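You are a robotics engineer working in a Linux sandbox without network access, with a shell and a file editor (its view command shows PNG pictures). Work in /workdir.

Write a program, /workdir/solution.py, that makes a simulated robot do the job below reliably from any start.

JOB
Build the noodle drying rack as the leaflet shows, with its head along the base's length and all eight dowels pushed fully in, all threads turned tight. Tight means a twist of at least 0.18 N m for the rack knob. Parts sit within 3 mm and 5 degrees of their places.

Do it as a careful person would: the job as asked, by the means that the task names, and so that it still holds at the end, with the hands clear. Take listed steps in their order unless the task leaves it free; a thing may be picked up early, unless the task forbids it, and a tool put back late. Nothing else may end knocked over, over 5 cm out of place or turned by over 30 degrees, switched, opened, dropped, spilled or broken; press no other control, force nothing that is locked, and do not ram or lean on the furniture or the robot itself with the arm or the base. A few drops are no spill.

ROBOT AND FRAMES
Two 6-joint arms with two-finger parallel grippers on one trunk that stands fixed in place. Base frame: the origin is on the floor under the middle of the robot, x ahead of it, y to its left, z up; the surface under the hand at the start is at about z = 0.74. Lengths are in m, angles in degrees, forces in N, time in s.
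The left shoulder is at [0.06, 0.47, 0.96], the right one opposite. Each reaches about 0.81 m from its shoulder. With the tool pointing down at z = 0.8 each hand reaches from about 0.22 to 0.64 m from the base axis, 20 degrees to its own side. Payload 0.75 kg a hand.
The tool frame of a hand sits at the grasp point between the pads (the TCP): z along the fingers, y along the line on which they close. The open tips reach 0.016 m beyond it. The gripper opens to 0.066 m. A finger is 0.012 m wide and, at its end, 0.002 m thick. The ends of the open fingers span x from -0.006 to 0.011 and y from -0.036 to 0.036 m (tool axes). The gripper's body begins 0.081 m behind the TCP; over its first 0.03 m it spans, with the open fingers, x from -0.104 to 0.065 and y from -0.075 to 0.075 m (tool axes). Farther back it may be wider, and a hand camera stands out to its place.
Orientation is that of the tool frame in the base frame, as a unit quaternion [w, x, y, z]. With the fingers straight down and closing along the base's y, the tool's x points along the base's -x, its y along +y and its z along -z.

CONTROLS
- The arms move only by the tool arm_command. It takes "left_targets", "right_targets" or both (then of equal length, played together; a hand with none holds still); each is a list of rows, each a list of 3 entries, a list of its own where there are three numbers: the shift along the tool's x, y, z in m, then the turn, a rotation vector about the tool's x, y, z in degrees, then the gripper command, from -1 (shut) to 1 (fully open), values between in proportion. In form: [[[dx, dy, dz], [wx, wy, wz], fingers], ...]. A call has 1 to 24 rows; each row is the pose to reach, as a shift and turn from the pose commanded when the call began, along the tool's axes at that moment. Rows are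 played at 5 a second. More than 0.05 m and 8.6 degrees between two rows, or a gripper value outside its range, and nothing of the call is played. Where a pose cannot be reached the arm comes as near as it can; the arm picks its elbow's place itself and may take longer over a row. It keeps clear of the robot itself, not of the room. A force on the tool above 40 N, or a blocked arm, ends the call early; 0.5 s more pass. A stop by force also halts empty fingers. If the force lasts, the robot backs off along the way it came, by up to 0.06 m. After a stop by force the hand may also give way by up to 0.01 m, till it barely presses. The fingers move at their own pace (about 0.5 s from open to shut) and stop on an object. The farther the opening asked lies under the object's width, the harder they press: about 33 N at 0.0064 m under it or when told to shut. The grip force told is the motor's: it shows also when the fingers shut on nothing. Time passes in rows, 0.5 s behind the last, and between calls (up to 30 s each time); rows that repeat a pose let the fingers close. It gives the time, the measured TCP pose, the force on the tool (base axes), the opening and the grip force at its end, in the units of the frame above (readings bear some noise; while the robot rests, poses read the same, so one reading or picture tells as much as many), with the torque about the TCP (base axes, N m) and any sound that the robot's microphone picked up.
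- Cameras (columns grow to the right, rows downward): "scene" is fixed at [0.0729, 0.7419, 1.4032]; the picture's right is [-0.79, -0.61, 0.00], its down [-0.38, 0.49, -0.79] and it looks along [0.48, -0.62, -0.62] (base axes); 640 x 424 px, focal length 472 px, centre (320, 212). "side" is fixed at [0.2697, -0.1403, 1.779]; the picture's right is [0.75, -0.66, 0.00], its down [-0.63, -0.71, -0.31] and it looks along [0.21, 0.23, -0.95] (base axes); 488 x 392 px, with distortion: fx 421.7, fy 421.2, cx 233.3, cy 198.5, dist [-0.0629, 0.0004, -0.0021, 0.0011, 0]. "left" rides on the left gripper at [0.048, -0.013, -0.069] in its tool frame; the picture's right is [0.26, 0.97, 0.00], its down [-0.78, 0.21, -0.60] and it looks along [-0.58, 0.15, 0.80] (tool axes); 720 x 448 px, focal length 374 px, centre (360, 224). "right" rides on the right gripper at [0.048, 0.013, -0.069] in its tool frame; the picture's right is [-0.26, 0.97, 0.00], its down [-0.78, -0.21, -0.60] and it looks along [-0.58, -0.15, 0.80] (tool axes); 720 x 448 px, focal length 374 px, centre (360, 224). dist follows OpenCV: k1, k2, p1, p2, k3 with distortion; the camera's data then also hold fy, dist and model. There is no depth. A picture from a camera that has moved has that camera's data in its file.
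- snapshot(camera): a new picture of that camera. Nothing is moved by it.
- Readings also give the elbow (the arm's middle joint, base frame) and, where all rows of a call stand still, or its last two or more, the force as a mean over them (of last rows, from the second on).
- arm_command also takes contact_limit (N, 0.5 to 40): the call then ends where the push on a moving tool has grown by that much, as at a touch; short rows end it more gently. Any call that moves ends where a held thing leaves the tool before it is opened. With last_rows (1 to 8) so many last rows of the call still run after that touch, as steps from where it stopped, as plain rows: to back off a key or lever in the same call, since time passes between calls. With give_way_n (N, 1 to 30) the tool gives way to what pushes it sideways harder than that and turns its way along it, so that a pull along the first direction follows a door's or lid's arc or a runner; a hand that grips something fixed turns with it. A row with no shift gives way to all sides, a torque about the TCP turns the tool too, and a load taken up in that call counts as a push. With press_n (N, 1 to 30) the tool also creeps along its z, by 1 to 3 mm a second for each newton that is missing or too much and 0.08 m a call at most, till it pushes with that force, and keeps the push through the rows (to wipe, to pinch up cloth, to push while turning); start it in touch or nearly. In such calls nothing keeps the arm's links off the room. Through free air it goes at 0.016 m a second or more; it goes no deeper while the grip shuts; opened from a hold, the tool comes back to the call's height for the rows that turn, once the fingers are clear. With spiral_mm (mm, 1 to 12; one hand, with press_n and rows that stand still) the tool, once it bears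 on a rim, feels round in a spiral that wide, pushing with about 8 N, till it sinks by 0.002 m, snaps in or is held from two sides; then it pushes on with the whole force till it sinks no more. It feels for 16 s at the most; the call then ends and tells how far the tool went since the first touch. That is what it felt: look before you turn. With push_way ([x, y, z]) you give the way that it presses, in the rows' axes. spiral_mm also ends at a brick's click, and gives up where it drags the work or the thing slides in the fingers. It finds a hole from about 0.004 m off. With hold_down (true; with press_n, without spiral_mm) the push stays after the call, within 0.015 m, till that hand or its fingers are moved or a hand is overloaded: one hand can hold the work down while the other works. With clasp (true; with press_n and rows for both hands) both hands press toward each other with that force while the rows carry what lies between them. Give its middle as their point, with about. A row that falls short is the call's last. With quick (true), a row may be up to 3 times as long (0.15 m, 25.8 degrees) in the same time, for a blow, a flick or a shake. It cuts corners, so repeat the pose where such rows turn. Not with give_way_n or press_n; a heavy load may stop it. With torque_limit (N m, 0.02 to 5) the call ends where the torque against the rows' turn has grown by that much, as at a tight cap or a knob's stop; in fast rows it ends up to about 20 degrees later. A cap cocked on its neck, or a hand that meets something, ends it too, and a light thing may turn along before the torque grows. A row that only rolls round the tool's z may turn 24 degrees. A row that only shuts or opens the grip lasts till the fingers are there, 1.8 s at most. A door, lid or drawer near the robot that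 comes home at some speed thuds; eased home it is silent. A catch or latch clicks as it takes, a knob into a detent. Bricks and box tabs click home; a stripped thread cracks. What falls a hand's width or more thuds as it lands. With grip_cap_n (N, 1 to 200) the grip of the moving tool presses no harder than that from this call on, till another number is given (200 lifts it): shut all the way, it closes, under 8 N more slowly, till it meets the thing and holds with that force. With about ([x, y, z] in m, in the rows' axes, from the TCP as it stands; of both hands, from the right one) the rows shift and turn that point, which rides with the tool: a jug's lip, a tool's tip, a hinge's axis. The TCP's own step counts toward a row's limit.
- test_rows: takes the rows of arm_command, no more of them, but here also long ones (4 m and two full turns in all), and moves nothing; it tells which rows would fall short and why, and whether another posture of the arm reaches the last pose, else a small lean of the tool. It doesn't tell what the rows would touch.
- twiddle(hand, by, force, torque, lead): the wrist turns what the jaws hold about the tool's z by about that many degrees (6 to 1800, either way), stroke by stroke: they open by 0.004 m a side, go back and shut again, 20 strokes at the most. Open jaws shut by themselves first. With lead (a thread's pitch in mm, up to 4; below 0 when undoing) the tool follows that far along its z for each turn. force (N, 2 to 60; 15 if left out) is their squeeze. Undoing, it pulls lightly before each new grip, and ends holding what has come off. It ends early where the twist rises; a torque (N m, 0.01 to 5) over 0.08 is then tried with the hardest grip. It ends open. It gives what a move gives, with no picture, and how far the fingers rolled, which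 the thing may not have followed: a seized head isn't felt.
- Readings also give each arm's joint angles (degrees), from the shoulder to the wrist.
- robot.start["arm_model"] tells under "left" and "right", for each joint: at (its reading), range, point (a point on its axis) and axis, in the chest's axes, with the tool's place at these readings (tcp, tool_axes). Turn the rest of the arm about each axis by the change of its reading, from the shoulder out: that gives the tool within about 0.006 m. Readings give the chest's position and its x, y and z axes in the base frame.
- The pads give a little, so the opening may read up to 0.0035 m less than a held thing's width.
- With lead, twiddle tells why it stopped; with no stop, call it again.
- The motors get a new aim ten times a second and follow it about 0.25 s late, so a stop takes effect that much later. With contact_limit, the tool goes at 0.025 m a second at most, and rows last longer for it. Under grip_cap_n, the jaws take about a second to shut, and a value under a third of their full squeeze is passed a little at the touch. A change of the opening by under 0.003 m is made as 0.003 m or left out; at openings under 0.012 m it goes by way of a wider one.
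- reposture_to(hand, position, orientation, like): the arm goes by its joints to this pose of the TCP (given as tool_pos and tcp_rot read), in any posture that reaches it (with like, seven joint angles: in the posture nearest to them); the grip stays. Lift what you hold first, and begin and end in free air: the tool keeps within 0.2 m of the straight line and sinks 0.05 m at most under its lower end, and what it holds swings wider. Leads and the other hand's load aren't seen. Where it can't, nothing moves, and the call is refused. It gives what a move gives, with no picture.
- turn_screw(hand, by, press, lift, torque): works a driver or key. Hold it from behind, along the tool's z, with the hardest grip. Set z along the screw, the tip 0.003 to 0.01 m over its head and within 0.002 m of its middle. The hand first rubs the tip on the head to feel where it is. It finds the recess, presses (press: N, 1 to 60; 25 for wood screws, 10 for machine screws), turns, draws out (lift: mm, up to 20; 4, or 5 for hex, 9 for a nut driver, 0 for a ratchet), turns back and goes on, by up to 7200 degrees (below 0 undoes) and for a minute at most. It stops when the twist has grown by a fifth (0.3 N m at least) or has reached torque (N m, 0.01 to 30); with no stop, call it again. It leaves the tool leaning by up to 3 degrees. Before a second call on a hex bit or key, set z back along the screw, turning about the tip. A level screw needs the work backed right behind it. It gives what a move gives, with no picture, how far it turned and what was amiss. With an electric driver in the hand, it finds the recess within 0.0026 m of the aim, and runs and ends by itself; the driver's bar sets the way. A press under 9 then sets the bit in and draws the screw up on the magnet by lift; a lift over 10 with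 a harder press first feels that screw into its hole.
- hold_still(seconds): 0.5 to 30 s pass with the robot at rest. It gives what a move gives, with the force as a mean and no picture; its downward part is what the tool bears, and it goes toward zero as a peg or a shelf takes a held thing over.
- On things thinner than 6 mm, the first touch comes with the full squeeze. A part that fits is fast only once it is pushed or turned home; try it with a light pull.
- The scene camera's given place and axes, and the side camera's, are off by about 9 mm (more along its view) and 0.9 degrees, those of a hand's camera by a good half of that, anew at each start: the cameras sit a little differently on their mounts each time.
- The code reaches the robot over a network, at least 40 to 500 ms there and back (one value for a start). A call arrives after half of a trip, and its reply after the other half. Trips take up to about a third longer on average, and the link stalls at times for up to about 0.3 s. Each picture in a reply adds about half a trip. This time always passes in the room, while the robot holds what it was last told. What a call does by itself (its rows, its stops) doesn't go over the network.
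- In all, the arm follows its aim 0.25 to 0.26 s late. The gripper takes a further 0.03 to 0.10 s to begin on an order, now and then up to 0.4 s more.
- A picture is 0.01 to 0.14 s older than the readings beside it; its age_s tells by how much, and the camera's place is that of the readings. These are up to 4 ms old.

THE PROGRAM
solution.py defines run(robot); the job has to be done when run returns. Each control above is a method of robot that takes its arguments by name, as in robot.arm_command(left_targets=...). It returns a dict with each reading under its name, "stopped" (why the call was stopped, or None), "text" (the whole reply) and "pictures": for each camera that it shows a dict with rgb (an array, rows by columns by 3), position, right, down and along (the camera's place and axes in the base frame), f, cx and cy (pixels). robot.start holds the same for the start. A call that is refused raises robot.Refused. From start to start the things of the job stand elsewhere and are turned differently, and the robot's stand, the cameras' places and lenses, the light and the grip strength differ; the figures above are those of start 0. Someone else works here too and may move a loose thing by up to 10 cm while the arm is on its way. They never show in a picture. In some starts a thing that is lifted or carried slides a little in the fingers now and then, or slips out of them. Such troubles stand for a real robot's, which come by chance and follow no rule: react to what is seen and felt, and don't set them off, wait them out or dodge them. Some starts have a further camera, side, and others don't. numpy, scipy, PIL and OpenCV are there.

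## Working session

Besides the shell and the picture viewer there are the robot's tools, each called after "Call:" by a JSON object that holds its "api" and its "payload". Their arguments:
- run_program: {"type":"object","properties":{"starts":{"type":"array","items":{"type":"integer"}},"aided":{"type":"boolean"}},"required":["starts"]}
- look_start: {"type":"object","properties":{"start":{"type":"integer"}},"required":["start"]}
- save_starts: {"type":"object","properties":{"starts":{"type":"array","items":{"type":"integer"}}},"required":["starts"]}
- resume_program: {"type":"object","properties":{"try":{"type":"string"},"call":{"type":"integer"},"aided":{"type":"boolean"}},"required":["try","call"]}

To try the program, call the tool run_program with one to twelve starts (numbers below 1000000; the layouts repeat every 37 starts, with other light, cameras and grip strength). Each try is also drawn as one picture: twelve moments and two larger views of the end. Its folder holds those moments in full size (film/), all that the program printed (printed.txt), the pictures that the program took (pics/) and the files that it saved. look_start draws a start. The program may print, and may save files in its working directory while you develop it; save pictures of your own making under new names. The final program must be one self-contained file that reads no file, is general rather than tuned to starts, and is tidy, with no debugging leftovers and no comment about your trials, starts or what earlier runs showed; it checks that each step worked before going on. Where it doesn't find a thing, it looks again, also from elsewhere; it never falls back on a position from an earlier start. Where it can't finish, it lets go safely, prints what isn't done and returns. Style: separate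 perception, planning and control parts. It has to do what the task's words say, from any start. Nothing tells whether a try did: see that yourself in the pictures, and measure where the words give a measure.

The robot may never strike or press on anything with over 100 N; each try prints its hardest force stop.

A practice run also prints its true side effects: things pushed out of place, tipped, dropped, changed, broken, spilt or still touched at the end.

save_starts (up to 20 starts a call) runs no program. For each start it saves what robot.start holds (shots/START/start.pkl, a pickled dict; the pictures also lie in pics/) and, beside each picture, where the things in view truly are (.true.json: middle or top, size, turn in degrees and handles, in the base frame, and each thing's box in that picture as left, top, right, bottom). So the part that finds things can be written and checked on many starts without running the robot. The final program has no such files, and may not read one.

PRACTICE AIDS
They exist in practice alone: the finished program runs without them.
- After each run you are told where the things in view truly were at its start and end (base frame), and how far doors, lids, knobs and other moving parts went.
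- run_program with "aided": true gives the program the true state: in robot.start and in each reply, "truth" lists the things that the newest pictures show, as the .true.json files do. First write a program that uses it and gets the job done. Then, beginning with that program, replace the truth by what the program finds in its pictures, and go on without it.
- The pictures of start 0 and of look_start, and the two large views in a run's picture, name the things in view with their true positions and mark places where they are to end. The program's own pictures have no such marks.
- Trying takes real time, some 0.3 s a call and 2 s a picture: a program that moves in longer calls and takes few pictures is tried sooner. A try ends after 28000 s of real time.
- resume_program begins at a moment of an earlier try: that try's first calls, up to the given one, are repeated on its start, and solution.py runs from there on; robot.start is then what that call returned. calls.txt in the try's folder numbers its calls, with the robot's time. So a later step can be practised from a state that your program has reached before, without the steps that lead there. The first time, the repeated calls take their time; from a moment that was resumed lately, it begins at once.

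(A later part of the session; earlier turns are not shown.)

Call:
{"api": "run_program", "payload": {"starts": [19,23,24,26,32,33,34,35,36,0,2,3], "aided": true}}

```text
start 19: the program ran to its end; ended at 1591 s after 713 calls; force stops 0; side effects: none; picture: runs/041_start19/film.png
truly, at the start (base frame, m): rack base middle [0.496, 0.057, 0.757], turned 62.0 degrees; rack post middle [0.302, 0.274, 0.755], turned 88.0 degrees; rack head middle [0.341, -0.247, 0.755], turned -13.0 degrees; dowel middle [0.554, 0.287, 0.764], turned -73.0 degrees; dowel middle [0.591, 0.299, 0.764], turned -73.0 degrees; dowel middle [0.627, 0.31, 0.764], turned -73.0 degrees; dowel middle [0.663, 0.321, 0.764], turned -73.0 degrees; dowel middle [0.446, -0.331, 0.764], turned -67.0 degrees; dowel middle [0.483, -0.316, 0.764], turned -67.0 degrees; dowel middle [0.518, -0.301, 0.764], turned -67.0 degrees; dowel middle [0.553, -0.286, 0.764], turned -67.0 degrees; rack knob middle [0.538, -0.117, 0.753], turned 63.0 degrees
truly, at the end (base frame, m): rack base middle [0.359, -0.063, 0.757], turned 79.0 degrees; rack post middle [0.359, -0.063, 0.865], turned -10.0 degrees; rack head middle [0.359, -0.063, 0.955], turned -100.0 degrees; dowel middle [0.288, 0.034, 0.953], turned -101.0 degrees; dowel middle [0.339, 0.025, 0.953], turned -101.0 degrees; dowel middle [0.409, 0.012, 0.953], turned -100.0 degrees; dowel middle [0.461, 0.003, 0.953], turned -101.0 degrees; dowel middle [0.38, -0.151, 0.953], turned 80.0 degrees; dowel middle [0.431, -0.161, 0.953], turned -100.0 degrees; dowel middle [0.31, -0.139, 0.953], turned -100.0 degrees; dowel middle [0.259, -0.13, 0.953], turned 80.0 degrees; rack knob middle [0.359, -0.063, 0.983], turned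 -31.0 degrees
calls 713 real 1296 dowel 4 into the left side: the left hand does not get to its place | dowel 4 into the right side: the dowel did not go into its hole | The rack is built. |

start 23: the program ran to its end; ended at 1300 s after 601 calls; force stops 0; side effects: none; picture: runs/041_start23/film.png
truly, at the start (base frame, m): rack base middle [0.535, 0.04, 0.757], turned -14.0 degrees; rack post middle [0.329, 0.269, 0.755], turned 78.0 degrees; rack head middle [0.296, -0.265, 0.755], turned 7.0 degrees; dowel middle [0.469, 0.292, 0.764], turned -99.0 degrees; dowel middle [0.506, 0.286, 0.764], turned -99.0 degrees; dowel middle [0.544, 0.28, 0.764], turned -99.0 degrees; dowel middle [0.581, 0.274, 0.764], turned -99.0 degrees; dowel middle [0.475, -0.199, 0.764], turned -90.0 degrees; dowel middle [0.514, -0.199, 0.764], turned -90.0 degrees; dowel middle [0.552, -0.198, 0.764], turned -90.0 degrees; dowel middle [0.59, -0.198, 0.764], turned -90.0 degrees; rack knob middle [0.371, 0.095, 0.753], turned 120.0 degrees; dowel rest middle [0.524, 0.283, 0.751], turned -99.0 degrees; dowel rest middle [0.533, -0.199, 0.751], turned -90.0 degrees
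truly, at the end (base frame, m): rack base middle [0.342, -0.046, 0.757], turned -82.0 degrees; rack post middle [0.342, -0.046, 0.865], turned -81.0 degrees; rack head middle [0.342, -0.046, 0.955], turned -81.0 degrees; dowel middle [0.415, 0.049, 0.953], turned -80.0 degrees; dowel middle [0.364, 0.041, 0.953], turned -80.0 degrees; dowel middle [0.243, 0.023, 0.953], turned -82.0 degrees; dowel middle [0.295, 0.031, 0.953], turned -82.0 degrees; dowel middle [0.269, -0.141, 0.953], turned -81.0 degrees; dowel middle [0.32, -0.133, 0.953], turned -80.0 degrees; dowel middle [0.39, -0.123, 0.953], turned -82.0 degrees; dowel middle [0.442, -0.115, 0.953], turned -82.0 degrees; rack knob middle [0.342, -0.046, 0.983], turned 87.0 degrees
calls 601 real 1120 The rack is built. |

start 24: the program ran to its end; ended at 1337 s after 617 calls; force stops 0; side effects: none; picture: runs/041_start24/film.png
truly, at the start (base frame, m): rack base middle [0.4, -0.033, 0.757], turned -6.0 degrees; rack post middle [0.312, 0.313, 0.755], turned 78.0 degrees; rack head middle [0.602, -0.03, 0.755], turned -169.0 degrees; dowel middle [0.469, 0.293, 0.764], turned -95.0 degrees; dowel middle [0.507, 0.29, 0.764], turned -95.0 degrees; dowel middle [0.545, 0.287, 0.764], turned -95.0 degrees; dowel middle [0.583, 0.284, 0.764], turned -95.0 degrees; dowel middle [0.307, -0.272, 0.764], turned -90.0 degrees; dowel middle [0.346, -0.272, 0.764], turned -90.0 degrees; dowel middle [0.384, -0.272, 0.764], turned -90.0 degrees; dowel middle [0.422, -0.272, 0.764], turned -90.0 degrees; rack knob middle [0.318, 0.145, 0.753], turned 125.0 degrees; dowel rest middle [0.365, -0.272, 0.751], turned -90.0 degrees; dowel rest middle [0.525, 0.289, 0.751], turned -95.0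 degrees
truly, at the end (base frame, m): rack base middle [0.36, -0.057, 0.757], turned -63.0 degrees; rack post middle [0.36, -0.057, 0.865], turned -153.0 degrees; rack head middle [0.36, -0.057, 0.955], turned 117.0 degrees; dowel middle [0.4, 0.057, 0.953], turned -62.0 degrees; dowel middle [0.29, 0.001, 0.953], turned -63.0 degrees; dowel middle [0.355, 0.034, 0.953], turned -63.0 degrees; dowel middle [0.245, -0.022, 0.953], turned -64.0 degrees; dowel middle [0.476, -0.091, 0.953], turned -63.0 degrees; dowel middle [0.322, -0.17, 0.953], turned -61.0 degrees; dowel middle [0.43, -0.114, 0.953], turned -63.0 degrees; dowel middle [0.367, -0.147, 0.953], turned -62.0 degrees; rack knob middle [0.36, -0.057, 0.983], turned 134.0 degrees; dowel rest middle [0.371, -0.273, 0.751], turned -91.0 degrees
calls 617 real 1166 The rack is built. |

start 26: the program ran to its end; ended at 1015 s after 583 calls; force stops 1, the hardest at 40 N; side effects: none; picture: runs/041_start26/film.png
truly, at the start (base frame, m): rack base middle [0.502, 0.046, 0.757], turned -113.0 degrees; rack post middle [0.32, 0.323, 0.755], turned 73.0 degrees; rack head middle [0.334, -0.21, 0.755], turned 166.0 degrees; dowel middle [0.503, 0.298, 0.764], turned -67.0 degrees; dowel middle [0.538, 0.313, 0.764], turned -67.0 degrees; dowel middle [0.573, 0.327, 0.764], turned -67.0 degrees; dowel middle [0.608, 0.342, 0.764], turned -67.0 degrees; dowel middle [0.452, -0.216, 0.764], turned -82.0 degrees; dowel middle [0.491, -0.211, 0.764], turned -82.0 degrees; dowel middle [0.529, -0.205, 0.764], turned -82.0 degrees; dowel middle [0.566, -0.2, 0.764], turned -82.0 degrees; rack knob middle [0.302, -0.022, 0.753], turned -6.0 degrees; dowel rest middle [0.509, -0.208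, 0.751], turned -82.0 degrees; dowel rest middle [0.555, 0.32, 0.751], turned -67.0 degrees
truly, at the end (base frame, m): rack base middle [0.41, 0.106, 0.757], turned -108.0 degrees; rack post middle [0.41, 0.106, 0.865], turned -20.0 degrees; rack head middle [0.409, 0.106, 0.955], turned -110.0 degrees; dowel middle [0.503, 0.298, 0.764], turned -67.0 degrees; dowel middle [0.538, 0.313, 0.764], turned -67.0 degrees; dowel middle [0.573, 0.327, 0.764], turned -67.0 degrees; dowel middle [0.608, 0.342, 0.764], turned -67.0 degrees; dowel middle [0.452, -0.216, 0.764], turned -82.0 degrees; dowel middle [0.491, -0.211, 0.764], turned -82.0 degrees; dowel middle [0.529, -0.205, 0.764], turned -82.0 degrees; dowel middle [0.566, -0.2, 0.764], turned -82.0 degrees; rack knob middle [0.41, 0.106, 0.983], turned -168.0 degrees
calls 583 real 883 the knob tight: the knob does not get tight | the knob tight: the knob does not get tight | the knob tight: the knob does not get tight | the knob tight: the knob does not get tight | the knob tight: the knob does not get tight | the knob tight: the knob does not get tight | the knob tight: the knob does not get tight | Not done: the knob tight and all that follows it. |

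start 32: the program ran to its end; ended at 1714 s after 814 calls; force stops 0; side effects: none; picture: runs/041_start32/film.png
truly, at the start (base frame, m): rack base middle [0.537, 0.025, 0.757], turned -93.0 degrees; rack post middle [0.371, 0.23, 0.755], turned 91.0 degrees; rack head middle [0.377, -0.212, 0.755], turned 5.0 degrees; dowel middle [0.478, 0.331, 0.764], turned -116.0 degrees; dowel middle [0.512, 0.314, 0.764], turned -116.0 degrees; dowel middle [0.547, 0.298, 0.764], turned -116.0 degrees; dowel middle [0.581, 0.281, 0.764], turned -116.0 degrees; dowel middle [0.487, -0.245, 0.764], turned -97.0 degrees; dowel middle [0.526, -0.25, 0.764], turned -97.0 degrees; dowel middle [0.564, -0.255, 0.764], turned -97.0 degrees; dowel middle [0.602, -0.26, 0.764], turned -97.0 degrees; rack knob middle [0.306, 0.226, 0.753], turned -45.0 degrees; dowel rest middle [0.529, 0.306, 0.751], turned -116.0 degrees; dowel rest middle [0.544, -0.252, 0.751], turned -97.0 degrees
truly, at the end (base frame, m): rack base middle [0.4, -0.056, 0.757], turned -94.0 degrees; rack post middle [0.4, -0.056, 0.865], turned -4.0 degrees; rack head middle [0.4, -0.057, 0.955], turned 86.0 degrees; dowel middle [0.478, 0.331, 0.764], turned -116.0 degrees; dowel middle [0.512, 0.314, 0.764], turned -115.0 degrees; dowel middle [0.371, 0.029, 0.953], turned 85.0 degrees; dowel middle [0.319, 0.033, 0.953], turned 85.0 degrees; dowel middle [0.487, -0.245, 0.764], turned -97.0 degrees; dowel middle [0.526, -0.25, 0.764], turned -97.0 degrees; dowel middle [0.564, -0.255, 0.764], turned -97.0 degrees; dowel middle [0.602, -0.26, 0.764], turned -97.0 degrees; rack knob middle [0.4, -0.056, 0.983], turned -37.0 degrees
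calls 814 real 1243 dowel 3 into the left side: the dowel seems to have been moved | dowel 3 into the left side: not to be seen: dowel | dowel 3 into the left side: not to be seen: dowel | dowel 3 into the left side: not to be seen: dowel | dowel 3 into the left side: not to be seen: dowel | dowel 3 into the left side: not to be seen: dowel | dowel 3 into the left side: not to be seen: dowel | Not done: dowel 3 into the left side and all that follows it. |

start 33: the program ran to its end; ended at 298 s after 129 calls; force stops 0; side effects: none; picture: runs/041_start33/film.png
truly, at the start (base frame, m): rack base middle [0.58, 0.117, 0.757], turned -3.0 degrees; rack post middle [0.352, 0.208, 0.755], turned 84.0 degrees; rack head middle [0.341, -0.183, 0.755], turned -170.0 degrees; dowel middle [0.503, 0.314, 0.764], turned -60.0 degrees; dowel middle [0.536, 0.333, 0.764], turned -60.0 degrees; dowel middle [0.569, 0.352, 0.764], turned -60.0 degrees; dowel middle [0.602, 0.371, 0.764], turned -60.0 degrees; dowel middle [0.486, -0.192, 0.764], turned -101.0 degrees; dowel middle [0.525, -0.2, 0.764], turned -101.0 degrees; dowel middle [0.562, -0.207, 0.764], turned -101.0 degrees; dowel middle [0.6, -0.214, 0.764], turned -101.0 degrees; rack knob middle [0.589, -0.08, 0.753], turned 114.0 degrees; dowel rest middle [0.543, -0.203, 0.751], turned -101.0 degrees; dowel rest middle [0.552, 0.342, 0.751], turned -60.0 degrees
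truly, at the end (base frame, m): rack base middle [0.379, 0.05, 0.757], turned -82.0 degrees; rack post middle [0.379, 0.05, 0.865], turned -83.0 degrees; rack head middle [0.341, -0.183, 0.755], turned -170.0 degrees; dowel middle [0.504, 0.314, 0.764], turned -60.0 degrees; dowel middle [0.537, 0.333, 0.764], turned -60.0 degrees; dowel middle [0.57, 0.352, 0.764], turned -60.0 degrees; dowel middle [0.603, 0.371, 0.764], turned -60.0 degrees; dowel middle [0.486, -0.192, 0.764], turned -101.0 degrees; dowel middle [0.525, -0.2, 0.764], turned -101.0 degrees; dowel middle [0.562, -0.207, 0.764], turned -101.0 degrees; dowel middle [0.6, -0.214, 0.764], turned -101.0 degrees; rack knob middle [0.589, -0.08, 0.753], turned 114.0 degrees
calls 129 real 324 the head onto the post: the head cannot be taken to a free spot | the head onto the post: the head cannot be taken to a free spot | the head onto the post: the head cannot be taken to a free spot | the head onto the post: the head cannot be taken to a free spot | the head onto the post: the head cannot be taken to a free spot | the head onto the post: the head cannot be taken to a free spot | the head onto the post: the head cannot be taken to a free spot | Not done: the head onto the post and all that follows it. |

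start 34: the program ran to its end; ended at 1393 s after 677 calls; force stops 1, the hardest at 40 N; side effects: none; picture: runs/041_start34/film.png
truly, at the start (base frame, m): rack base middle [0.46, -0.006, 0.757], turned -145.0 degrees; rack post middle [0.372, 0.31, 0.755], turned 92.0 degrees; rack head middle [0.291, -0.081, 0.755], turned -180.0 degrees; dowel middle [0.472, 0.279, 0.764], turned -81.0 degrees; dowel middle [0.51, 0.285, 0.764], turned -81.0 degrees; dowel middle [0.547, 0.291, 0.764], turned -81.0 degrees; dowel middle [0.585, 0.297, 0.764], turned -81.0 degrees; dowel middle [0.458, -0.301, 0.764], turned -98.0 degrees; dowel middle [0.497, -0.306, 0.764], turned -98.0 degrees; dowel middle [0.535, -0.312, 0.764], turned -98.0 degrees; dowel middle [0.572, -0.317, 0.764], turned -98.0 degrees; rack knob middle [0.307, 0.234, 0.753], turned 113.0 degrees; dowel rest middle [0.528, 0.288, 0.751], turned -81.0 degrees
truly, at the end (base frame, m): rack base middle [0.357, -0.061, 0.757], turned -104.0 degrees; rack post middle [0.357, -0.061, 0.865], turned -14.0 degrees; rack head middle [0.357, -0.061, 0.955], turned 76.0 degrees; dowel middle [0.461, -0.002, 0.953], turned -103.0 degrees; dowel middle [0.414, 0.01, 0.953], turned -106.0 degrees; dowel middle [0.342, 0.029, 0.953], turned -103.0 degrees; dowel middle [0.294, 0.041, 0.953], turned -105.0 degrees; dowel middle [0.252, -0.12, 0.953], turned -104.0 degrees; dowel middle [0.422, -0.163, 0.953], turned -104.0 degrees; dowel middle [0.372, -0.15, 0.953], turned -104.0 degrees; dowel middle [0.302, -0.133, 0.953], turned -104.0 degrees; rack knob middle [0.357, -0.061, 0.983], turned 74.0 degrees
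calls 677 real 1178 the base within reach: the base is not where it was | the base within reach: a move was stopped: stopped in row 11 (right hand): the force on th | dowel 2 into the left side: the dowel did not go into its hole | dowel 4 into the left side: the dowel did not go into its hole | The rack is built. |

start 35: the program ran to its end; ended at 1430 s after 655 calls; force stops 0; side effects: none; picture: runs/041_start35/film.png
truly, at the start (base frame, m): rack base middle [0.402, 0.062, 0.757], turned -88.0 degrees; rack post middle [0.291, 0.301, 0.755], turned 92.0 degrees; rack head middle [0.322, -0.166, 0.755], turned 8.0 degrees; dowel middle [0.392, 0.273, 0.764], turned -81.0 degrees; dowel middle [0.43, 0.279, 0.764], turned -81.0 degrees; dowel middle [0.467, 0.285, 0.764], turned -81.0 degrees; dowel middle [0.505, 0.291, 0.764], turned -81.0 degrees; dowel middle [0.42, -0.267, 0.764], turned -103.0 degrees; dowel middle [0.459, -0.275, 0.764], turned -103.0 degrees; dowel middle [0.496, -0.284, 0.764], turned -103.0 degrees; dowel middle [0.533, -0.292, 0.764], turned -103.0 degrees; rack knob middle [0.459, -0.125, 0.753], turned 58.0 degrees; dowel rest middle [0.448, 0.282, 0.751], turned -81.0 degrees; dowel rest middle [0.476, -0.279, 0.751], turned -103.0 degrees; leaflet middle [0.756, 0.033, 0.873], turned -82.0 degrees
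truly, at the end (base frame, m): rack base middle [0.351, -0.047, 0.757], turned -88.0 degrees; rack post middle [0.351, -0.047, 0.865], turned -88.0 degrees; rack head middle [0.351, -0.047, 0.955], turned -88.0 degrees; dowel middle [0.261, 0.034, 0.953], turned -89.0 degrees; dowel middle [0.439, 0.038, 0.953], turned -90.0 degrees; dowel middle [0.313, 0.035, 0.953], turned -89.0 degrees; dowel middle [0.386, 0.037, 0.953], turned -89.0 degrees; dowel middle [0.268, -0.133, 0.953], turned -87.0 degrees; dowel middle [0.319, -0.131, 0.953], turned -88.0 degrees; dowel middle [0.442, -0.128, 0.953], turned -88.0 degrees; dowel middle [0.391, -0.129, 0.953], turned -87.0 degrees; rack knob middle [0.351, -0.047, 0.983], turned -158.0 degrees; dowel rest middle [0.448, 0.282, 0.751], turned -81.0 degrees
calls 655 real 1173 The rack is built. |

start 36: the program ran to its end; ended at 1379 s after 658 calls; force stops 0; side effects: none; picture: runs/041_start36/film.png
truly, at the start (base frame, m): rack base middle [0.512, -0.071, 0.757], turned 21.0 degrees; rack post middle [0.345, 0.21, 0.755], turned 99.0 degrees; rack head middle [0.352, -0.383, 0.755], turned 7.0 degrees; dowel middle [0.454, 0.22, 0.764], turned -124.0 degrees; dowel middle [0.485, 0.199, 0.764], turned -124.0 degrees; dowel middle [0.517, 0.178, 0.764], turned -124.0 degrees; dowel middle [0.548, 0.157, 0.764], turned -124.0 degrees; dowel middle [0.46, -0.412, 0.764], turned -92.0 degrees; dowel middle [0.5, -0.413, 0.764], turned -92.0 degrees; dowel middle [0.538, -0.414, 0.764], turned -92.0 degrees; dowel middle [0.576, -0.415, 0.764], turned -92.0 degrees; rack knob middle [0.31, -0.013, 0.753], turned -154.0 degrees; dowel rest middle [0.518, -0.414, 0.751], turned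 -92.0 degrees; dowel rest middle [0.5, 0.189, 0.751], turned -124.0 degrees; leaflet middle [0.749, -0.131, 0.873], turned -86.0 degrees
truly, at the end (base frame, m): rack base middle [0.349, -0.057, 0.757], turned 71.0 degrees; rack post middle [0.349, -0.057, 0.865], turned -19.0 degrees; rack head middle [0.349, -0.057, 0.955], turned 71.0 degrees; dowel middle [0.295, 0.05, 0.953], turned 70.0 degrees; dowel middle [0.344, 0.033, 0.953], turned 69.0 degrees; dowel middle [0.459, -0.006, 0.953], turned -108.0 degrees; dowel middle [0.409, 0.011, 0.953], turned 72.0 degrees; dowel middle [0.239, -0.106, 0.953], turned -109.0 degrees; dowel middle [0.404, -0.164, 0.953], turned -110.0 degrees; dowel middle [0.355, -0.147, 0.953], turned -110.0 degrees; dowel middle [0.288, -0.123, 0.953], turned -109.0 degrees; rack knob middle [0.349, -0.057, 0.983], turned -159.0 degrees; dowel rest middle [0.518, -0.414, 0.751], turned -92.0 degrees
calls 658 real 1163 The rack is built. |

start 0: the program ran to its end; ended at 1640 s after 826 calls; force stops 0; side effects: none; picture: runs/041_start0/film.png
truly, at the start (base frame, m): rack base middle [0.478, 0.086, 0.757], turned -163.0 degrees; rack post middle [0.399, 0.37, 0.755], turned 90.0 degrees; rack head middle [0.366, -0.191, 0.755], turned 4.0 degrees; dowel middle [0.456, 0.342, 0.764], turned -88.0 degrees; dowel middle [0.494, 0.343, 0.764], turned -88.0 degrees; dowel middle [0.532, 0.345, 0.764], turned -88.0 degrees; dowel middle [0.57, 0.346, 0.764], turned -88.0 degrees; dowel middle [0.56, -0.248, 0.764], turned -60.0 degrees; dowel middle [0.594, -0.228, 0.764], turned -60.0 degrees; dowel middle [0.627, -0.209, 0.764], turned -60.0 degrees; dowel middle [0.66, -0.19, 0.764],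 turned -60.0 degrees; rack knob middle [0.314, 0.091, 0.753], turned 6.0 degrees; dowel rest middle [0.512, 0.344, 0.751], turned -88.0 degrees; dowel rest middle [0.61, -0.219, 0.751], turned -60.0 degrees
truly, at the end (base frame, m): rack base middle [0.385, -0.079, 0.757], turned -92.0 degrees; rack post middle [0.385, -0.079, 0.865], turned -2.0 degrees; rack head middle [0.385, -0.079, 0.955], turned -93.0 degrees; dowel middle [0.479, -0.001, 0.953], turned -95.0 degrees; dowel middle [0.426, 0.002, 0.953], turned -94.0 degrees; dowel middle [0.302, 0.009, 0.953], turned -93.0 degrees; dowel middle [0.353, 0.006, 0.953], turned -93.0 degrees; dowel middle [0.346, -0.16, 0.953], turned -92.0 degrees; dowel middle [0.292, -0.157, 0.953], turned 86.0 degrees; dowel middle [0.416, -0.164, 0.953], turned 87.0 degrees; dowel middle [0.467, -0.167, 0.953], turned 86.0 degrees; rack knob middle [0.385, -0.079, 0.983], turned 5.0 degrees; dowel rest middle [0.514, 0.344, 0.751], turned -88.0 degrees
calls 826 real 1460 dowel 4 into the left side: the dowel did not go into its hole | dowel 4 into the left side: the dowel did not go into its hole | dowel 4 into the left side: the dowel did not go into its hole | dowel 4 into the left side: the dowel did not go into its hole | dowel 4 into the left side: the dowel did not go into its hole | The rack is built. |

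start 2: the program ran to its end; ended at 1845 s after 861 calls; force stops 0; side effects: none; picture: runs/041_start2/film.png
truly, at the start (base frame, m): rack base middle [0.461, -0.064, 0.757], turned 95.0 degrees; rack post middle [0.321, 0.312, 0.755], turned 72.0 degrees; rack head middle [0.332, -0.299, 0.755], turned 14.0 degrees; dowel middle [0.522, 0.271, 0.764], turned -97.0 degrees; dowel middle [0.56, 0.266, 0.764], turned -97.0 degrees; dowel middle [0.598, 0.262, 0.764], turned -97.0 degrees; dowel middle [0.636, 0.257, 0.764], turned -97.0 degrees; dowel middle [0.432, -0.281, 0.764], turned -100.0 degrees; dowel middle [0.471, -0.288, 0.764], turned -100.0 degrees; dowel middle [0.508, -0.294, 0.764], turned -100.0 degrees; dowel middle [0.546, -0.3, 0.764], turned -100.0 degrees; rack knob middle [0.356, 0.11, 0.753], turned 171.0 degrees; dowel rest middle [0.489, -0.291, 0.751], turned -100.0 degrees; dowel rest middle [0.578, 0.264, 0.751], turned -97.0 degrees; leaflet middle [0.706, -0.067, 0.873], turned -84.0 degrees
truly, at the end (base frame, m): rack base middle [0.35, -0.07, 0.757], turned 99.0 degrees; rack post middle [0.35, -0.07, 0.865], turned -81.0 degrees; rack head middle [0.35, -0.07, 0.955], turned -82.0 degrees; dowel middle [0.303, 0.008, 0.953], turned -82.0 degrees; dowel middle [0.252, 0.001, 0.953], turned -83.0 degrees; dowel middle [0.374, 0.018, 0.953], turned -82.0 degrees; dowel middle [0.636, 0.257, 0.764], turned -97.0 degrees; dowel middle [0.432, -0.281, 0.764], turned -100.0 degrees; dowel middle [0.471, -0.288, 0.764], turned -100.0 degrees; dowel middle [0.508, -0.294, 0.764], turned -100.0 degrees; dowel middle [0.546, -0.3, 0.764], turned -100.0 degrees; rack knob middle [0.35, -0.07, 0.983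], turned -165.0 degrees
calls 861 real 1339 dowel 4 into the left side: the dowel seems to have been moved | dowel 4 into the left side: not to be seen: dowel | dowel 4 into the left side: not to be seen: dowel | dowel 4 into the left side: not to be seen: dowel | dowel 4 into the left side: not to be seen: dowel | dowel 4 into the left side: not to be seen: dowel | dowel 4 into the left side: not to be seen: dowel | Not done: dowel 4 into the left side and all that follows it. |

start 3: the program ran to its end; ended at 1354 s after 641 calls; force stops 0; side effects: none; picture: runs/041_start3/film.png
truly, at the start (base frame, m): rack base middle [0.496, 0.042, 0.757], turned -52.0 degrees; rack post middle [0.438, 0.381, 0.755], turned 97.0 degrees; rack head middle [0.351, -0.231, 0.755], turned -172.0 degrees; dowel middle [0.511, 0.36, 0.764], turned -84.0 degrees; dowel middle [0.549, 0.364, 0.764], turned -84.0 degrees; dowel middle [0.586, 0.369, 0.764], turned -84.0 degrees; dowel middle [0.624, 0.373, 0.764], turned -84.0 degrees; dowel middle [0.497, -0.244, 0.764], turned -118.0 degrees; dowel middle [0.532, -0.263, 0.764], turned -118.0 degrees; dowel middle [0.565, -0.281, 0.764], turned -118.0 degrees; dowel middle [0.599, -0.299, 0.764], turned -118.0 degrees; rack knob middle [0.275, -0.024, 0.753], turned -73.0 degrees; dowel rest middle [0.567, 0.367, 0.751], turned -84.0 degrees
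truly, at the end (base frame, m): rack base middle [0.363, -0.083, 0.757], turned -64.0 degrees; rack post middle [0.363, -0.083, 0.865], turned -63.0 degrees; rack head middle [0.363, -0.083, 0.955], turned 117.0 degrees; dowel middle [0.294, -0.025, 0.953], turned -63.0 degrees; dowel middle [0.357, 0.007, 0.953], turned -62.0 degrees; dowel middle [0.249, -0.047, 0.953], turned -65.0 degrees; dowel middle [0.406, 0.032, 0.953], turned -65.0 degrees; dowel middle [0.369, -0.173, 0.953], turned -63.0 degrees; dowel middle [0.432, -0.142, 0.953], turned -64.0 degrees; dowel middle [0.478, -0.118, 0.953], turned -64.0 degrees; dowel middle [0.322, -0.196, 0.953], turned -63.0 degrees; rack knob middle [0.363, -0.083, 0.983], turned 114.0 degrees
calls 641 real 1135 the post into the base: the post seems to have been moved | The rack is built. |
```

```bash
cd /workdir/runs; for s in 26; do echo ---- $s; sed -n '/== 6/,$p' 041_start$s/out.txt | cut -c1-200 | head -90; done; for s in 19 23 24 32 34 35 36 0 2 3; do echo -- $s; sed -n '/== 7/,/== 8/p' 041_start$s/out.txt | grep roll | cut -c1-200 | tail -5; done
```

```text
---- 26
== 6 the knob down call 178 t=384.8 real 382
   [182] measure head 62/71x8/12 d=[-0.1 -0.2  1.2] 0.1deg knob 52/56x49/53 d=[-0.4 -0.1  1.8] 0.3deg relerr [-0.3 -0.   0.6]
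   [252] STOP a move was stopped: stopped in row 24 (left hand): the torque grew by the amount asked; the commanded pose is now the measured one
      roll 140.0 at 1.9 gap 0.0324 twist -0.04
   [259] measure head 237/271x133/138 d=[-0.2 -0.6 -0.7] 0.8deg knob 123/127x108/112 d=[-0.1 -0.7 -3. ] 0.4deg relerr [-0.9 -0.   0.2]
   [259-259] inspect [-4.8  0.1]
== 7 the knob tight call 259 t=580.8 real 552
   [262] measure head 65/73x9/12 d=[-0.1  0.7  0.7] 0.1deg knob 51/56x49/50 d=[-0.4  0.7  1.1] 0.3deg relerr [-1.3 -0.   0.5]
      roll -12.0 at -11.7 gap 0.0465 twist -0.02
      roll -8.1 at -8.8 gap 0.0345 twist 0.14
      roll -5.3 at -6.1 gap 0.0342 twist 0.11
      roll -2.6 at -3.4 gap 0.0339 twist 0.11
      roll 0.1 at -0.0 gap 0.0333 twist 0.09
      roll 3.5 at 3.0 gap 0.0324 twist 0.07
      roll -12.0 at -11.8 gap 0.0474 twist -0.01
      roll -8.4 at -9.2 gap 0.0345 twist 0.18
      roll -5.7 at -6.5 gap 0.0345 twist 0.19
      roll -3.0 at -4.0 gap 0.0339 twist 0.15
      roll -0.5 at -0.8 gap 0.0333 twist 0.04
      roll 2.7 at 2.0 gap 0.0327 twist 0.12
      roll -12.0 at -12.0 gap 0.0465 twist 0.02
      roll -8.4 at -9.3 gap 0.0348 twist 0.18
      roll -5.8 at -6.7 gap 0.0345 twist 0.17
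      roll -3.2 at -3.5 gap 0.0339 twist 0.14
      roll 0.0 at -0.3 gap 0.0333 twist 0.05
      roll 3.2 at 2.7 gap 0.0327 twist 0.09
the knob tight: the knob does not get tight
   [308] measure head 65/74x8/12 d=[-0.2 -0.3 -0.1] 1.2deg knob 50/56x48/50 d=[-0.5 -0.2  0.7] 0.4deg relerr [-1.3  0.1  0.8]
      roll -12.0 at -11.7 gap 0.0465 twist 0.01
      roll -8.5 at -9.3 gap 0.0348 twist 0.23
      roll -5.8 at -6.7 gap 0.0345 twist 0.15
      roll -3.2 at -3.2 gap 0.0339 twist -0.03
      roll 0.3 at 0.1 gap 0.033 twist 0.02
      roll 3.6 at 3.0 gap 0.0327 twist 0.13
      roll -12.0 at -11.7 gap 0.0465 twist -0.02
      roll -8.4 at -9.1 gap 0.0348 twist 0.19
      roll -5.6 at -6.4 gap 0.0345 twist 0.19
      roll -2.9 at -3.3 gap 0.0339 twist 0.15
      roll 0.2 at 0.0 gap 0.0333 twist 0.05
      roll 3.5 at 3.1 gap 0.0327 twist 0.08
      roll -12.0 at -11.9 gap 0.0465 twist -0.04
      roll -8.5 at -9.3 gap 0.0348 twist 0.16
      roll -5.8 at -6.5 gap 0.0345 twist 0.16
      roll -3.0 at -3.6 gap 0.0342 twist 0.13
      roll -0.1 at -0.1 gap 0.0333 twist 0.01
      roll 3.4 at 2.9 gap 0.0327 twist 0.04
the knob tight: the knob does not get tight
   [355] measure head 66/74x8/12 d=[ 0.3 -0.   0.1] 0.0deg knob 53/59x51/52 d=[-0.4  0.1  0.8] 0.4deg relerr [-1.6  0.1  0.7]
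      roll -12.0 at -11.9 gap 0.0465 twist 0.04
      roll -8.5 at -9.3 gap 0.0348 twist 0.21
      roll -5.8 at -6.6 gap 0.0345 twist 0.14
      roll -3.1 at -3.6 gap 0.0339 twist 0.12
      roll -0.1 at -0.4 gap 0.0336 twist 0.09
      roll 3.1 at 2.6 gap 0.0327 twist 0.03
      roll -12.0 at -11.8 gap 0.0468 twist -0.05
      roll -8.4 at -9.7 gap 0.0348 twist 0.18
      roll -6.2 at -7.2 gap 0.0345 twist 0.24
      roll -3.7 at -4.2 gap 0.0342 twist 0.18
      roll -0.7 at -1.2 gap 0.0336 twist 0.08
      roll 2.3 at 2.1 gap 0.0327 twist -0.00
      roll -12.0 at -12.0 gap 0.0468 twist -0.00
      roll -8.5 at -9.7 gap 0.0348 twist 0.20
      roll -6.2 at -7.3 gap 0.0345 twist 0.16
      roll -3.8 at -4.6 gap 0.0342 twist 0.14
      roll -1.1 at -1.9 gap 0.0339 twist 0.09
      roll 1.6 at 1.2 gap 0.0333 twist 0.08
      roll 4.7 at 4.1 gap 0.0324 twist 0.15
the knob tight: the knob does not get tight
   [398] measure head 65/73x8/12 d=[ 0.1  0.  -0. ] 0.1deg knob 53/59x51/52 d=[-0.6  0.3  0.8] 0.4deg relerr [-1.7  0.2  0.8]
      roll -12.0 at -12.0 gap 0.0471 twist -0.02
      roll -8.5 at -9.6 gap 0.0348 twist 0.21
      roll -6.1 at -6.9 gap 0.0345 twist 0.17
      roll -3.4 at -3.9 gap 0.0342 twist 0.11
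      roll -0.4 at -0.8 gap 0.0336 twist 0.11
      roll 2.7 at 2.3 gap 0.033 twist 0.06
      roll 5.8 at 4.6 gap 0.0324 twist 0.21
      roll -12.0 at -11.9 gap 0.0465 twist -0.01
      roll -8.4 at -9.4 gap 0.0348 twist 0.24
      roll -5.9 at -6.9 gap 0.0345 twist 0.15
      roll -3.4 at -4.2 gap 0.0342 twist 0.13
      roll -0.7 at -1.3 gap 0.0339 twist 0.12
      roll 2.2 at 1.9 gap 0.033 twist 0.01
      roll 5.4 at 4.6 gap 0.0324 twist 0.14
      roll -12.0 at -12.1 gap 0.0465 twist -0.03
      roll -8.6 at -9.8 gap 0.0348 twist 0.22
      roll -6.3 at -7.4 gap 0.0345 twist 0.22
      roll -3.9 at -4.8 gap 0.0342 twist 0.18
      roll -1.3 at -2.4 gap 0.0339 twist 0.14
      roll 1.1 at 0.2 gap 0.0336 twist 0.08
      roll 3.7 at 3.2 gap 0.0327 twist 0.05
-- 19
      roll -12.0 at -11.8 gap 0.0471 twist -0.05
      roll -8.4 at -10.1 gap 0.0348 twist 0.35
      roll -6.6 at -8.3 gap 0.0348 twist 0.40
      roll -8.3 at -8.5 gap 0.0348 twist 0.06
-- 23
      roll -12.0 at -11.9 gap 0.0468 twist -0.00
      roll -8.5 at -10.1 gap 0.0328 twist 0.30
      roll -6.6 at -7.9 gap 0.0328 twist 0.34
      roll -4.4 at -5.9 gap 0.0328 twist 0.38
      roll -5.9 at -6.1 gap 0.0328 twist 0.04
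-- 24
      roll -12.0 at -11.8 gap 0.0471 twist 0.00
      roll -8.3 at -9.9 gap 0.0328 twist 0.37
      roll -9.9 at -10.0 gap 0.0328 twist 0.02
-- 32
      roll -12.0 at -11.7 gap 0.0464 twist -0.08
      roll -8.3 at -9.7 gap 0.0344 twist 0.39
      roll -9.7 at -10.0 gap 0.0344 twist 0.02
-- 34
      roll -8.3 at -9.1 gap 0.0339 twist 0.24
      roll -5.6 at -5.7 gap 0.0333 twist 0.08
      roll -2.2 at -2.7 gap 0.0325 twist 0.14
      roll 0.8 at -0.5 gap 0.0325 twist 0.41
      roll -0.5 at -0.7 gap 0.0325 twist 0.06
-- 35
      roll -12.0 at -12.0 gap 0.0471 twist -0.02
      roll -8.5 at -9.6 gap 0.0347 twist 0.31
      roll -6.1 at -7.3 gap 0.0347 twist 0.35
      roll -3.8 at -5.5 gap 0.0347 twist 0.38
      roll -5.5 at -5.5 gap 0.0347 twist 0.06
-- 36
      roll 8.8 at 8.6 gap 0.0328 twist 0.04
      roll 12.1 at 11.3 gap 0.0324 twist 0.22
      roll -12.0 at -11.8 gap 0.0474 twist 0.02
      roll -8.5 at -10.3 gap 0.0348 twist 0.39
      roll -10.3 at -10.2 gap 0.0348 twist 0.07
-- 0
      roll -12.0 at -11.8 gap 0.0469 twist -0.01
      roll -8.4 at -9.7 gap 0.034 twist 0.39
      roll -9.7 at -9.8 gap 0.034 twist 0.05
-- 2
      roll -12.0 at -11.7 gap 0.0468 twist -0.01
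      roll -8.5 at -9.8 gap 0.0348 twist 0.32
      roll -6.3 at -7.7 gap 0.0348 twist 0.36
      roll -7.7 at -7.8 gap 0.0348 twist 0.07
-- 3
      roll -2.4 at -3.3 gap 0.0325 twist 0.15
      roll 0.2 at -1.2 gap 0.0325 twist 0.30
      roll 2.3 at 0.5 gap 0.0325 twist 0.34
      roll 4.0 at 2.7 gap 0.0323 twist 0.38
      roll 2.7 at 2.5 gap 0.0323 twist 0.07
```

```bash
cd /workdir/runs; for s in 32 2; do echo ---- $s; grep -n -B12 -A22 -m1 "seems to have been moved" 041_start$s/out.txt | cut -c1-200; done; echo ---- 33; cut -c1-200 041_start33/out.txt | head -40
```

```text
---- 32
78-   [337] measure dowel 60/63x8/8 d=[-0.7 -0.8 -0.9] 0.2deg
79-   [329-339] take dowel left cost 0.1 gap 0.0104
80-   [344] measure head 125/129x23/27 d=[-0.9  0.1  1. ] 0.4deg dowel 67/69x12/12 d=[-0.3 -1.9 -3.4] 1.0deg relerr [-1.   0.6  1.2]
81-   [339-344] present [42.37  4.56]
82-   [346] measure head 137/160x78/79 d=[1.6 0.2 0.9] 0.4deg
83-   [351-352] advance want 18 got [18.23  0.23]
84-   [362] press 18.6 | 3:2.5 3:4.9 3:8.4 3:12.5 3:16.5 3:17.2 6:17.4 9:17.7 12:17.5 12:17.3 | drift [2.2 4.1 1.7]
85-   [368] measure head 169/171x94/95 d=[ 0.5 -1.5 -0.8] 0.6deg
86-   [365-368] check_dowel True 0.7
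87-== 10 dowel 3 into the left side call 368 t=771.9 real 707
88-   [370] measure dowel 52/69x0/10 d=[-0.9  0.4  1.4] 0.2deg dowel rest 67/73x32/38 d=[-0.6 -1.2 -0. ] 0.3deg
89-   [372] measure dowel 55/72x0/9 d=[-0.   0.1 -0.9] 0.1deg
90:dowel 3 into the left side: the dowel seems to have been moved
91-   [380] find_missing: still {'dowel': 1}
92-   [384] find_missing: still {'dowel': 1}
93-   [419] find_missing: still {'dowel': 1}
94-   [451] find_missing: still {'dowel': 1}
95-dowel 3 into the left side: not to be seen: dowel
96-   [456] find_missing: still {'dowel': 1}
97-   [461] find_missing: still {'dowel': 1}
98-   [491] find_missing: still {'dowel': 1}
99-   [523] find_missing: still {'dowel': 1}
100-dowel 3 into the left side: not to be seen: dowel
101-   [528] find_missing: still {'dowel': 1}
102-   [532] find_missing: still {'dowel': 1}
103-   [564] find_missing: still {'dowel': 1}
104-   [597] find_missing: still {'dowel': 1}
105-dowel 3 into the left side: not to be seen: dowel
106-   [602] find_missing: still {'dowel': 1}
107-   [606] find_missing: still {'dowel': 1}
108-   [637] find_missing: still {'dowel': 1}
109-   [670] find_missing: still {'dowel': 1}
110-dowel 3 into the left side: not to be seen: dowel
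111-   [675] find_missing: still {'dowel': 1}
112-   [679] find_missing: still {'dowel': 1}
---- 2
91-dowel 3 into the left side: the dowel did not go into its hole
92-   [397] measure head 108/112x19/21 d=[ 0.1 -0.5  0.1] 0.1deg dowel 81/92x19/19 d=[ 0.1 -0.3  0.1] 0.2deg relerr [0.5 0.5 1.3]
93-   [393-397] present [44.62  1.98]
94-   [399] measure head 145/172x95/99 d=[ 0.6 -0.6  0. ] 0.1deg
95-   [407-408] advance want 18 got [16.51  0.55]
96-   [417] press 16.8 | 3:4.2 3:9.9 3:15.7 3:17.6 3:17.8 6:18.2 9:18.3 12:18.5 12:18.2 | drift [2.8 2.4 2.4]
97-   [423] measure head 95/100x61/61 d=[0.1 0.2 0.2] 0.1deg
98-   [420-423] check_dowel True 0.0
99-== 11 dowel 4 into the left side call 423 t=909.5 real 814
100-   [426] measure dowel 63/63x10/10 d=[-0.6  1.4  0.7] 0.1deg dowel rest 36/43x17/21 d=[-0.9  0.  -0. ] 0.1deg relerr [-0.3 -1.7 -1.3]
101-   [428] measure dowel 65/66x8/9 d=[-0.1  0.5  0. ] 0.1deg
102-   [430] measure dowel 50/60x0/8 d=[0.  0.3 0.1] 0.0deg
103:dowel 4 into the left side: the dowel seems to have been moved
104-   [438] find_missing: still {'dowel': 1}
105-   [443] find_missing: still {'dowel': 1}
106-   [474] find_missing: still {'dowel': 1}
107-   [506] find_missing: still {'dowel': 1}
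108-dowel 4 into the left side: not to be seen: dowel
109-   [511] find_missing: still {'dowel': 1}
110-   [515] find_missing: still {'dowel': 1}
111-   [547] find_missing: still {'dowel': 1}
112-   [578] find_missing: still {'dowel': 1}
113-dowel 4 into the left side: not to be seen: dowel
114-   [583] find_missing: still {'dowel': 1}
115-   [587] find_missing: still {'dowel': 1}
116-   [616] find_missing: still {'dowel': 1}
117-   [648] find_missing: still {'dowel': 1}
118-dowel 4 into the left side: not to be seen: dowel
119-   [653] find_missing: still {'dowel': 1}
120-   [657] find_missing: still {'dowel': 1}
121-   [687] find_missing: still {'dowel': 1}
122-   [718] find_missing: still {'dowel': 1}
123-dowel 4 into the left side: not to be seen: dowel
124-   [723] find_missing: still {'dowel': 1}
125-   [727] find_missing: still {'dowel': 1}
---- 33
== 0 looking over the table call 0 t=0.0 real 0
   calibrate 12 [0.88 1.15 1.23]
   calibrate 12 [0.86 1.08 1.28]
   [50] find_missing: still {}
   calibrate 22 [0.94 1.48 2.06]
== 1 finding all parts call 50 t=105.7 real 155
== 2 the post into the base call 50 t=105.7 real 155
   [53] measure post 0/55x0/7 d=[0. 0. 0.] 0.0deg
the post into the base: the post is not where it was
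   [57] find_missing: still {}
   [60] measure post 55/56x8/8 d=[ 0.3 -0.2 -0. ] 0.1deg
   [62] measure post 55/55x8/8 d=[-0.3 -0.1  0.1] 0.2deg
   [65] measure post 20/20x7/7 d=[-0.   1.1  0.4] 0.0deg
   [57-67] take post left cost 0.7 gap 0.0294
   [74] measure base 257/274x59/74 d=[-0.1  0.7  0.8] 0.2deg post 198/223x11/23 d=[-1.6  0.1 -3.5] 0.7deg relerr [-0.6 -1.5 -4.6]
   [67-74] present [38.37  4.13]
   [78-79] advance want 19 got [21.07  0.87]
   [79-80] advance want -3 got [2.34 1.75]
   [85] measure base 106/120x19/29 d=[ 0.2 -0.1 -0.6] 0.2deg post 145/170x16/23 d=[-1.9  0.1 -2.1] 1.1deg relerr [-0.7 -1.1  0.8]
   [85-85] inspect [0.81 0.96]
== 3 the base within reach call 85 t=193.3 real 236
   [88] measure post 62/66x6/7 d=[ 1.3 -0.9  0.6] 0.4deg base 57/57x30/30 d=[-0.4 -1.3 -1.2] 0.4deg relerr [-1.6 -0.1 -1.8]
   TEXT 94 ['stopped in row 3 (left hand): the held thing left the tool; the commanded pose is now the measured one']
   [95] STOP a move was stopped: stopped in row 3 (left hand): the held thing left the tool; the commanded pose is now the measured one
   [103] measure base 19/352x12/171 d=[ 1.5 -0.1  1.2] 0.4deg post 57/158x11/27 d=[  4.3 -12.   -0.2] 0.3deg
the base within reach: the base is not where it was
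   [107] find_missing: still {}
   [109] measure post 63/66x7/7 d=[0.2 0.5 0.3] 0.3deg base 62/62x30/30 d=[-0.6  1.  -0.8] 0.2deg relerr [-0.8  0.5 -1.1]
   drag end [ 0.74 -0.7   1.21] [('rack base', [0.379, 0.049, 0.757], -82.0, 0), ('rack post', [0.378, 0.049, 0.865], -83.0, 0)]
   [128] measure base 275/295x105/118 d=[  0.1 -16.4   0.3] 8.7deg post 62/73x8/11 d=[  1.1 -17.2   0.2] 2.0deg relerr [ 1.  -0.8 -0.1]
   [107-128] slide base left [0.38 0.07] -> [0.38 0.05] 9
== 4 the head onto the post call 128 t=289.6 real 317
the head onto the post: the head cannot be taken to a free spot
the head onto the post: the head cannot be taken to a free spot
the head onto the post: the head cannot be taken to a free spot
the head onto the post: the head cannot be taken to a free spot
the head onto the post: the head cannot be taken to a free spot
the head onto the post: the head cannot be taken to a free spot
the head onto the post: the head cannot be taken to a free spot
Not done: the head onto the post and all that follows it.
```

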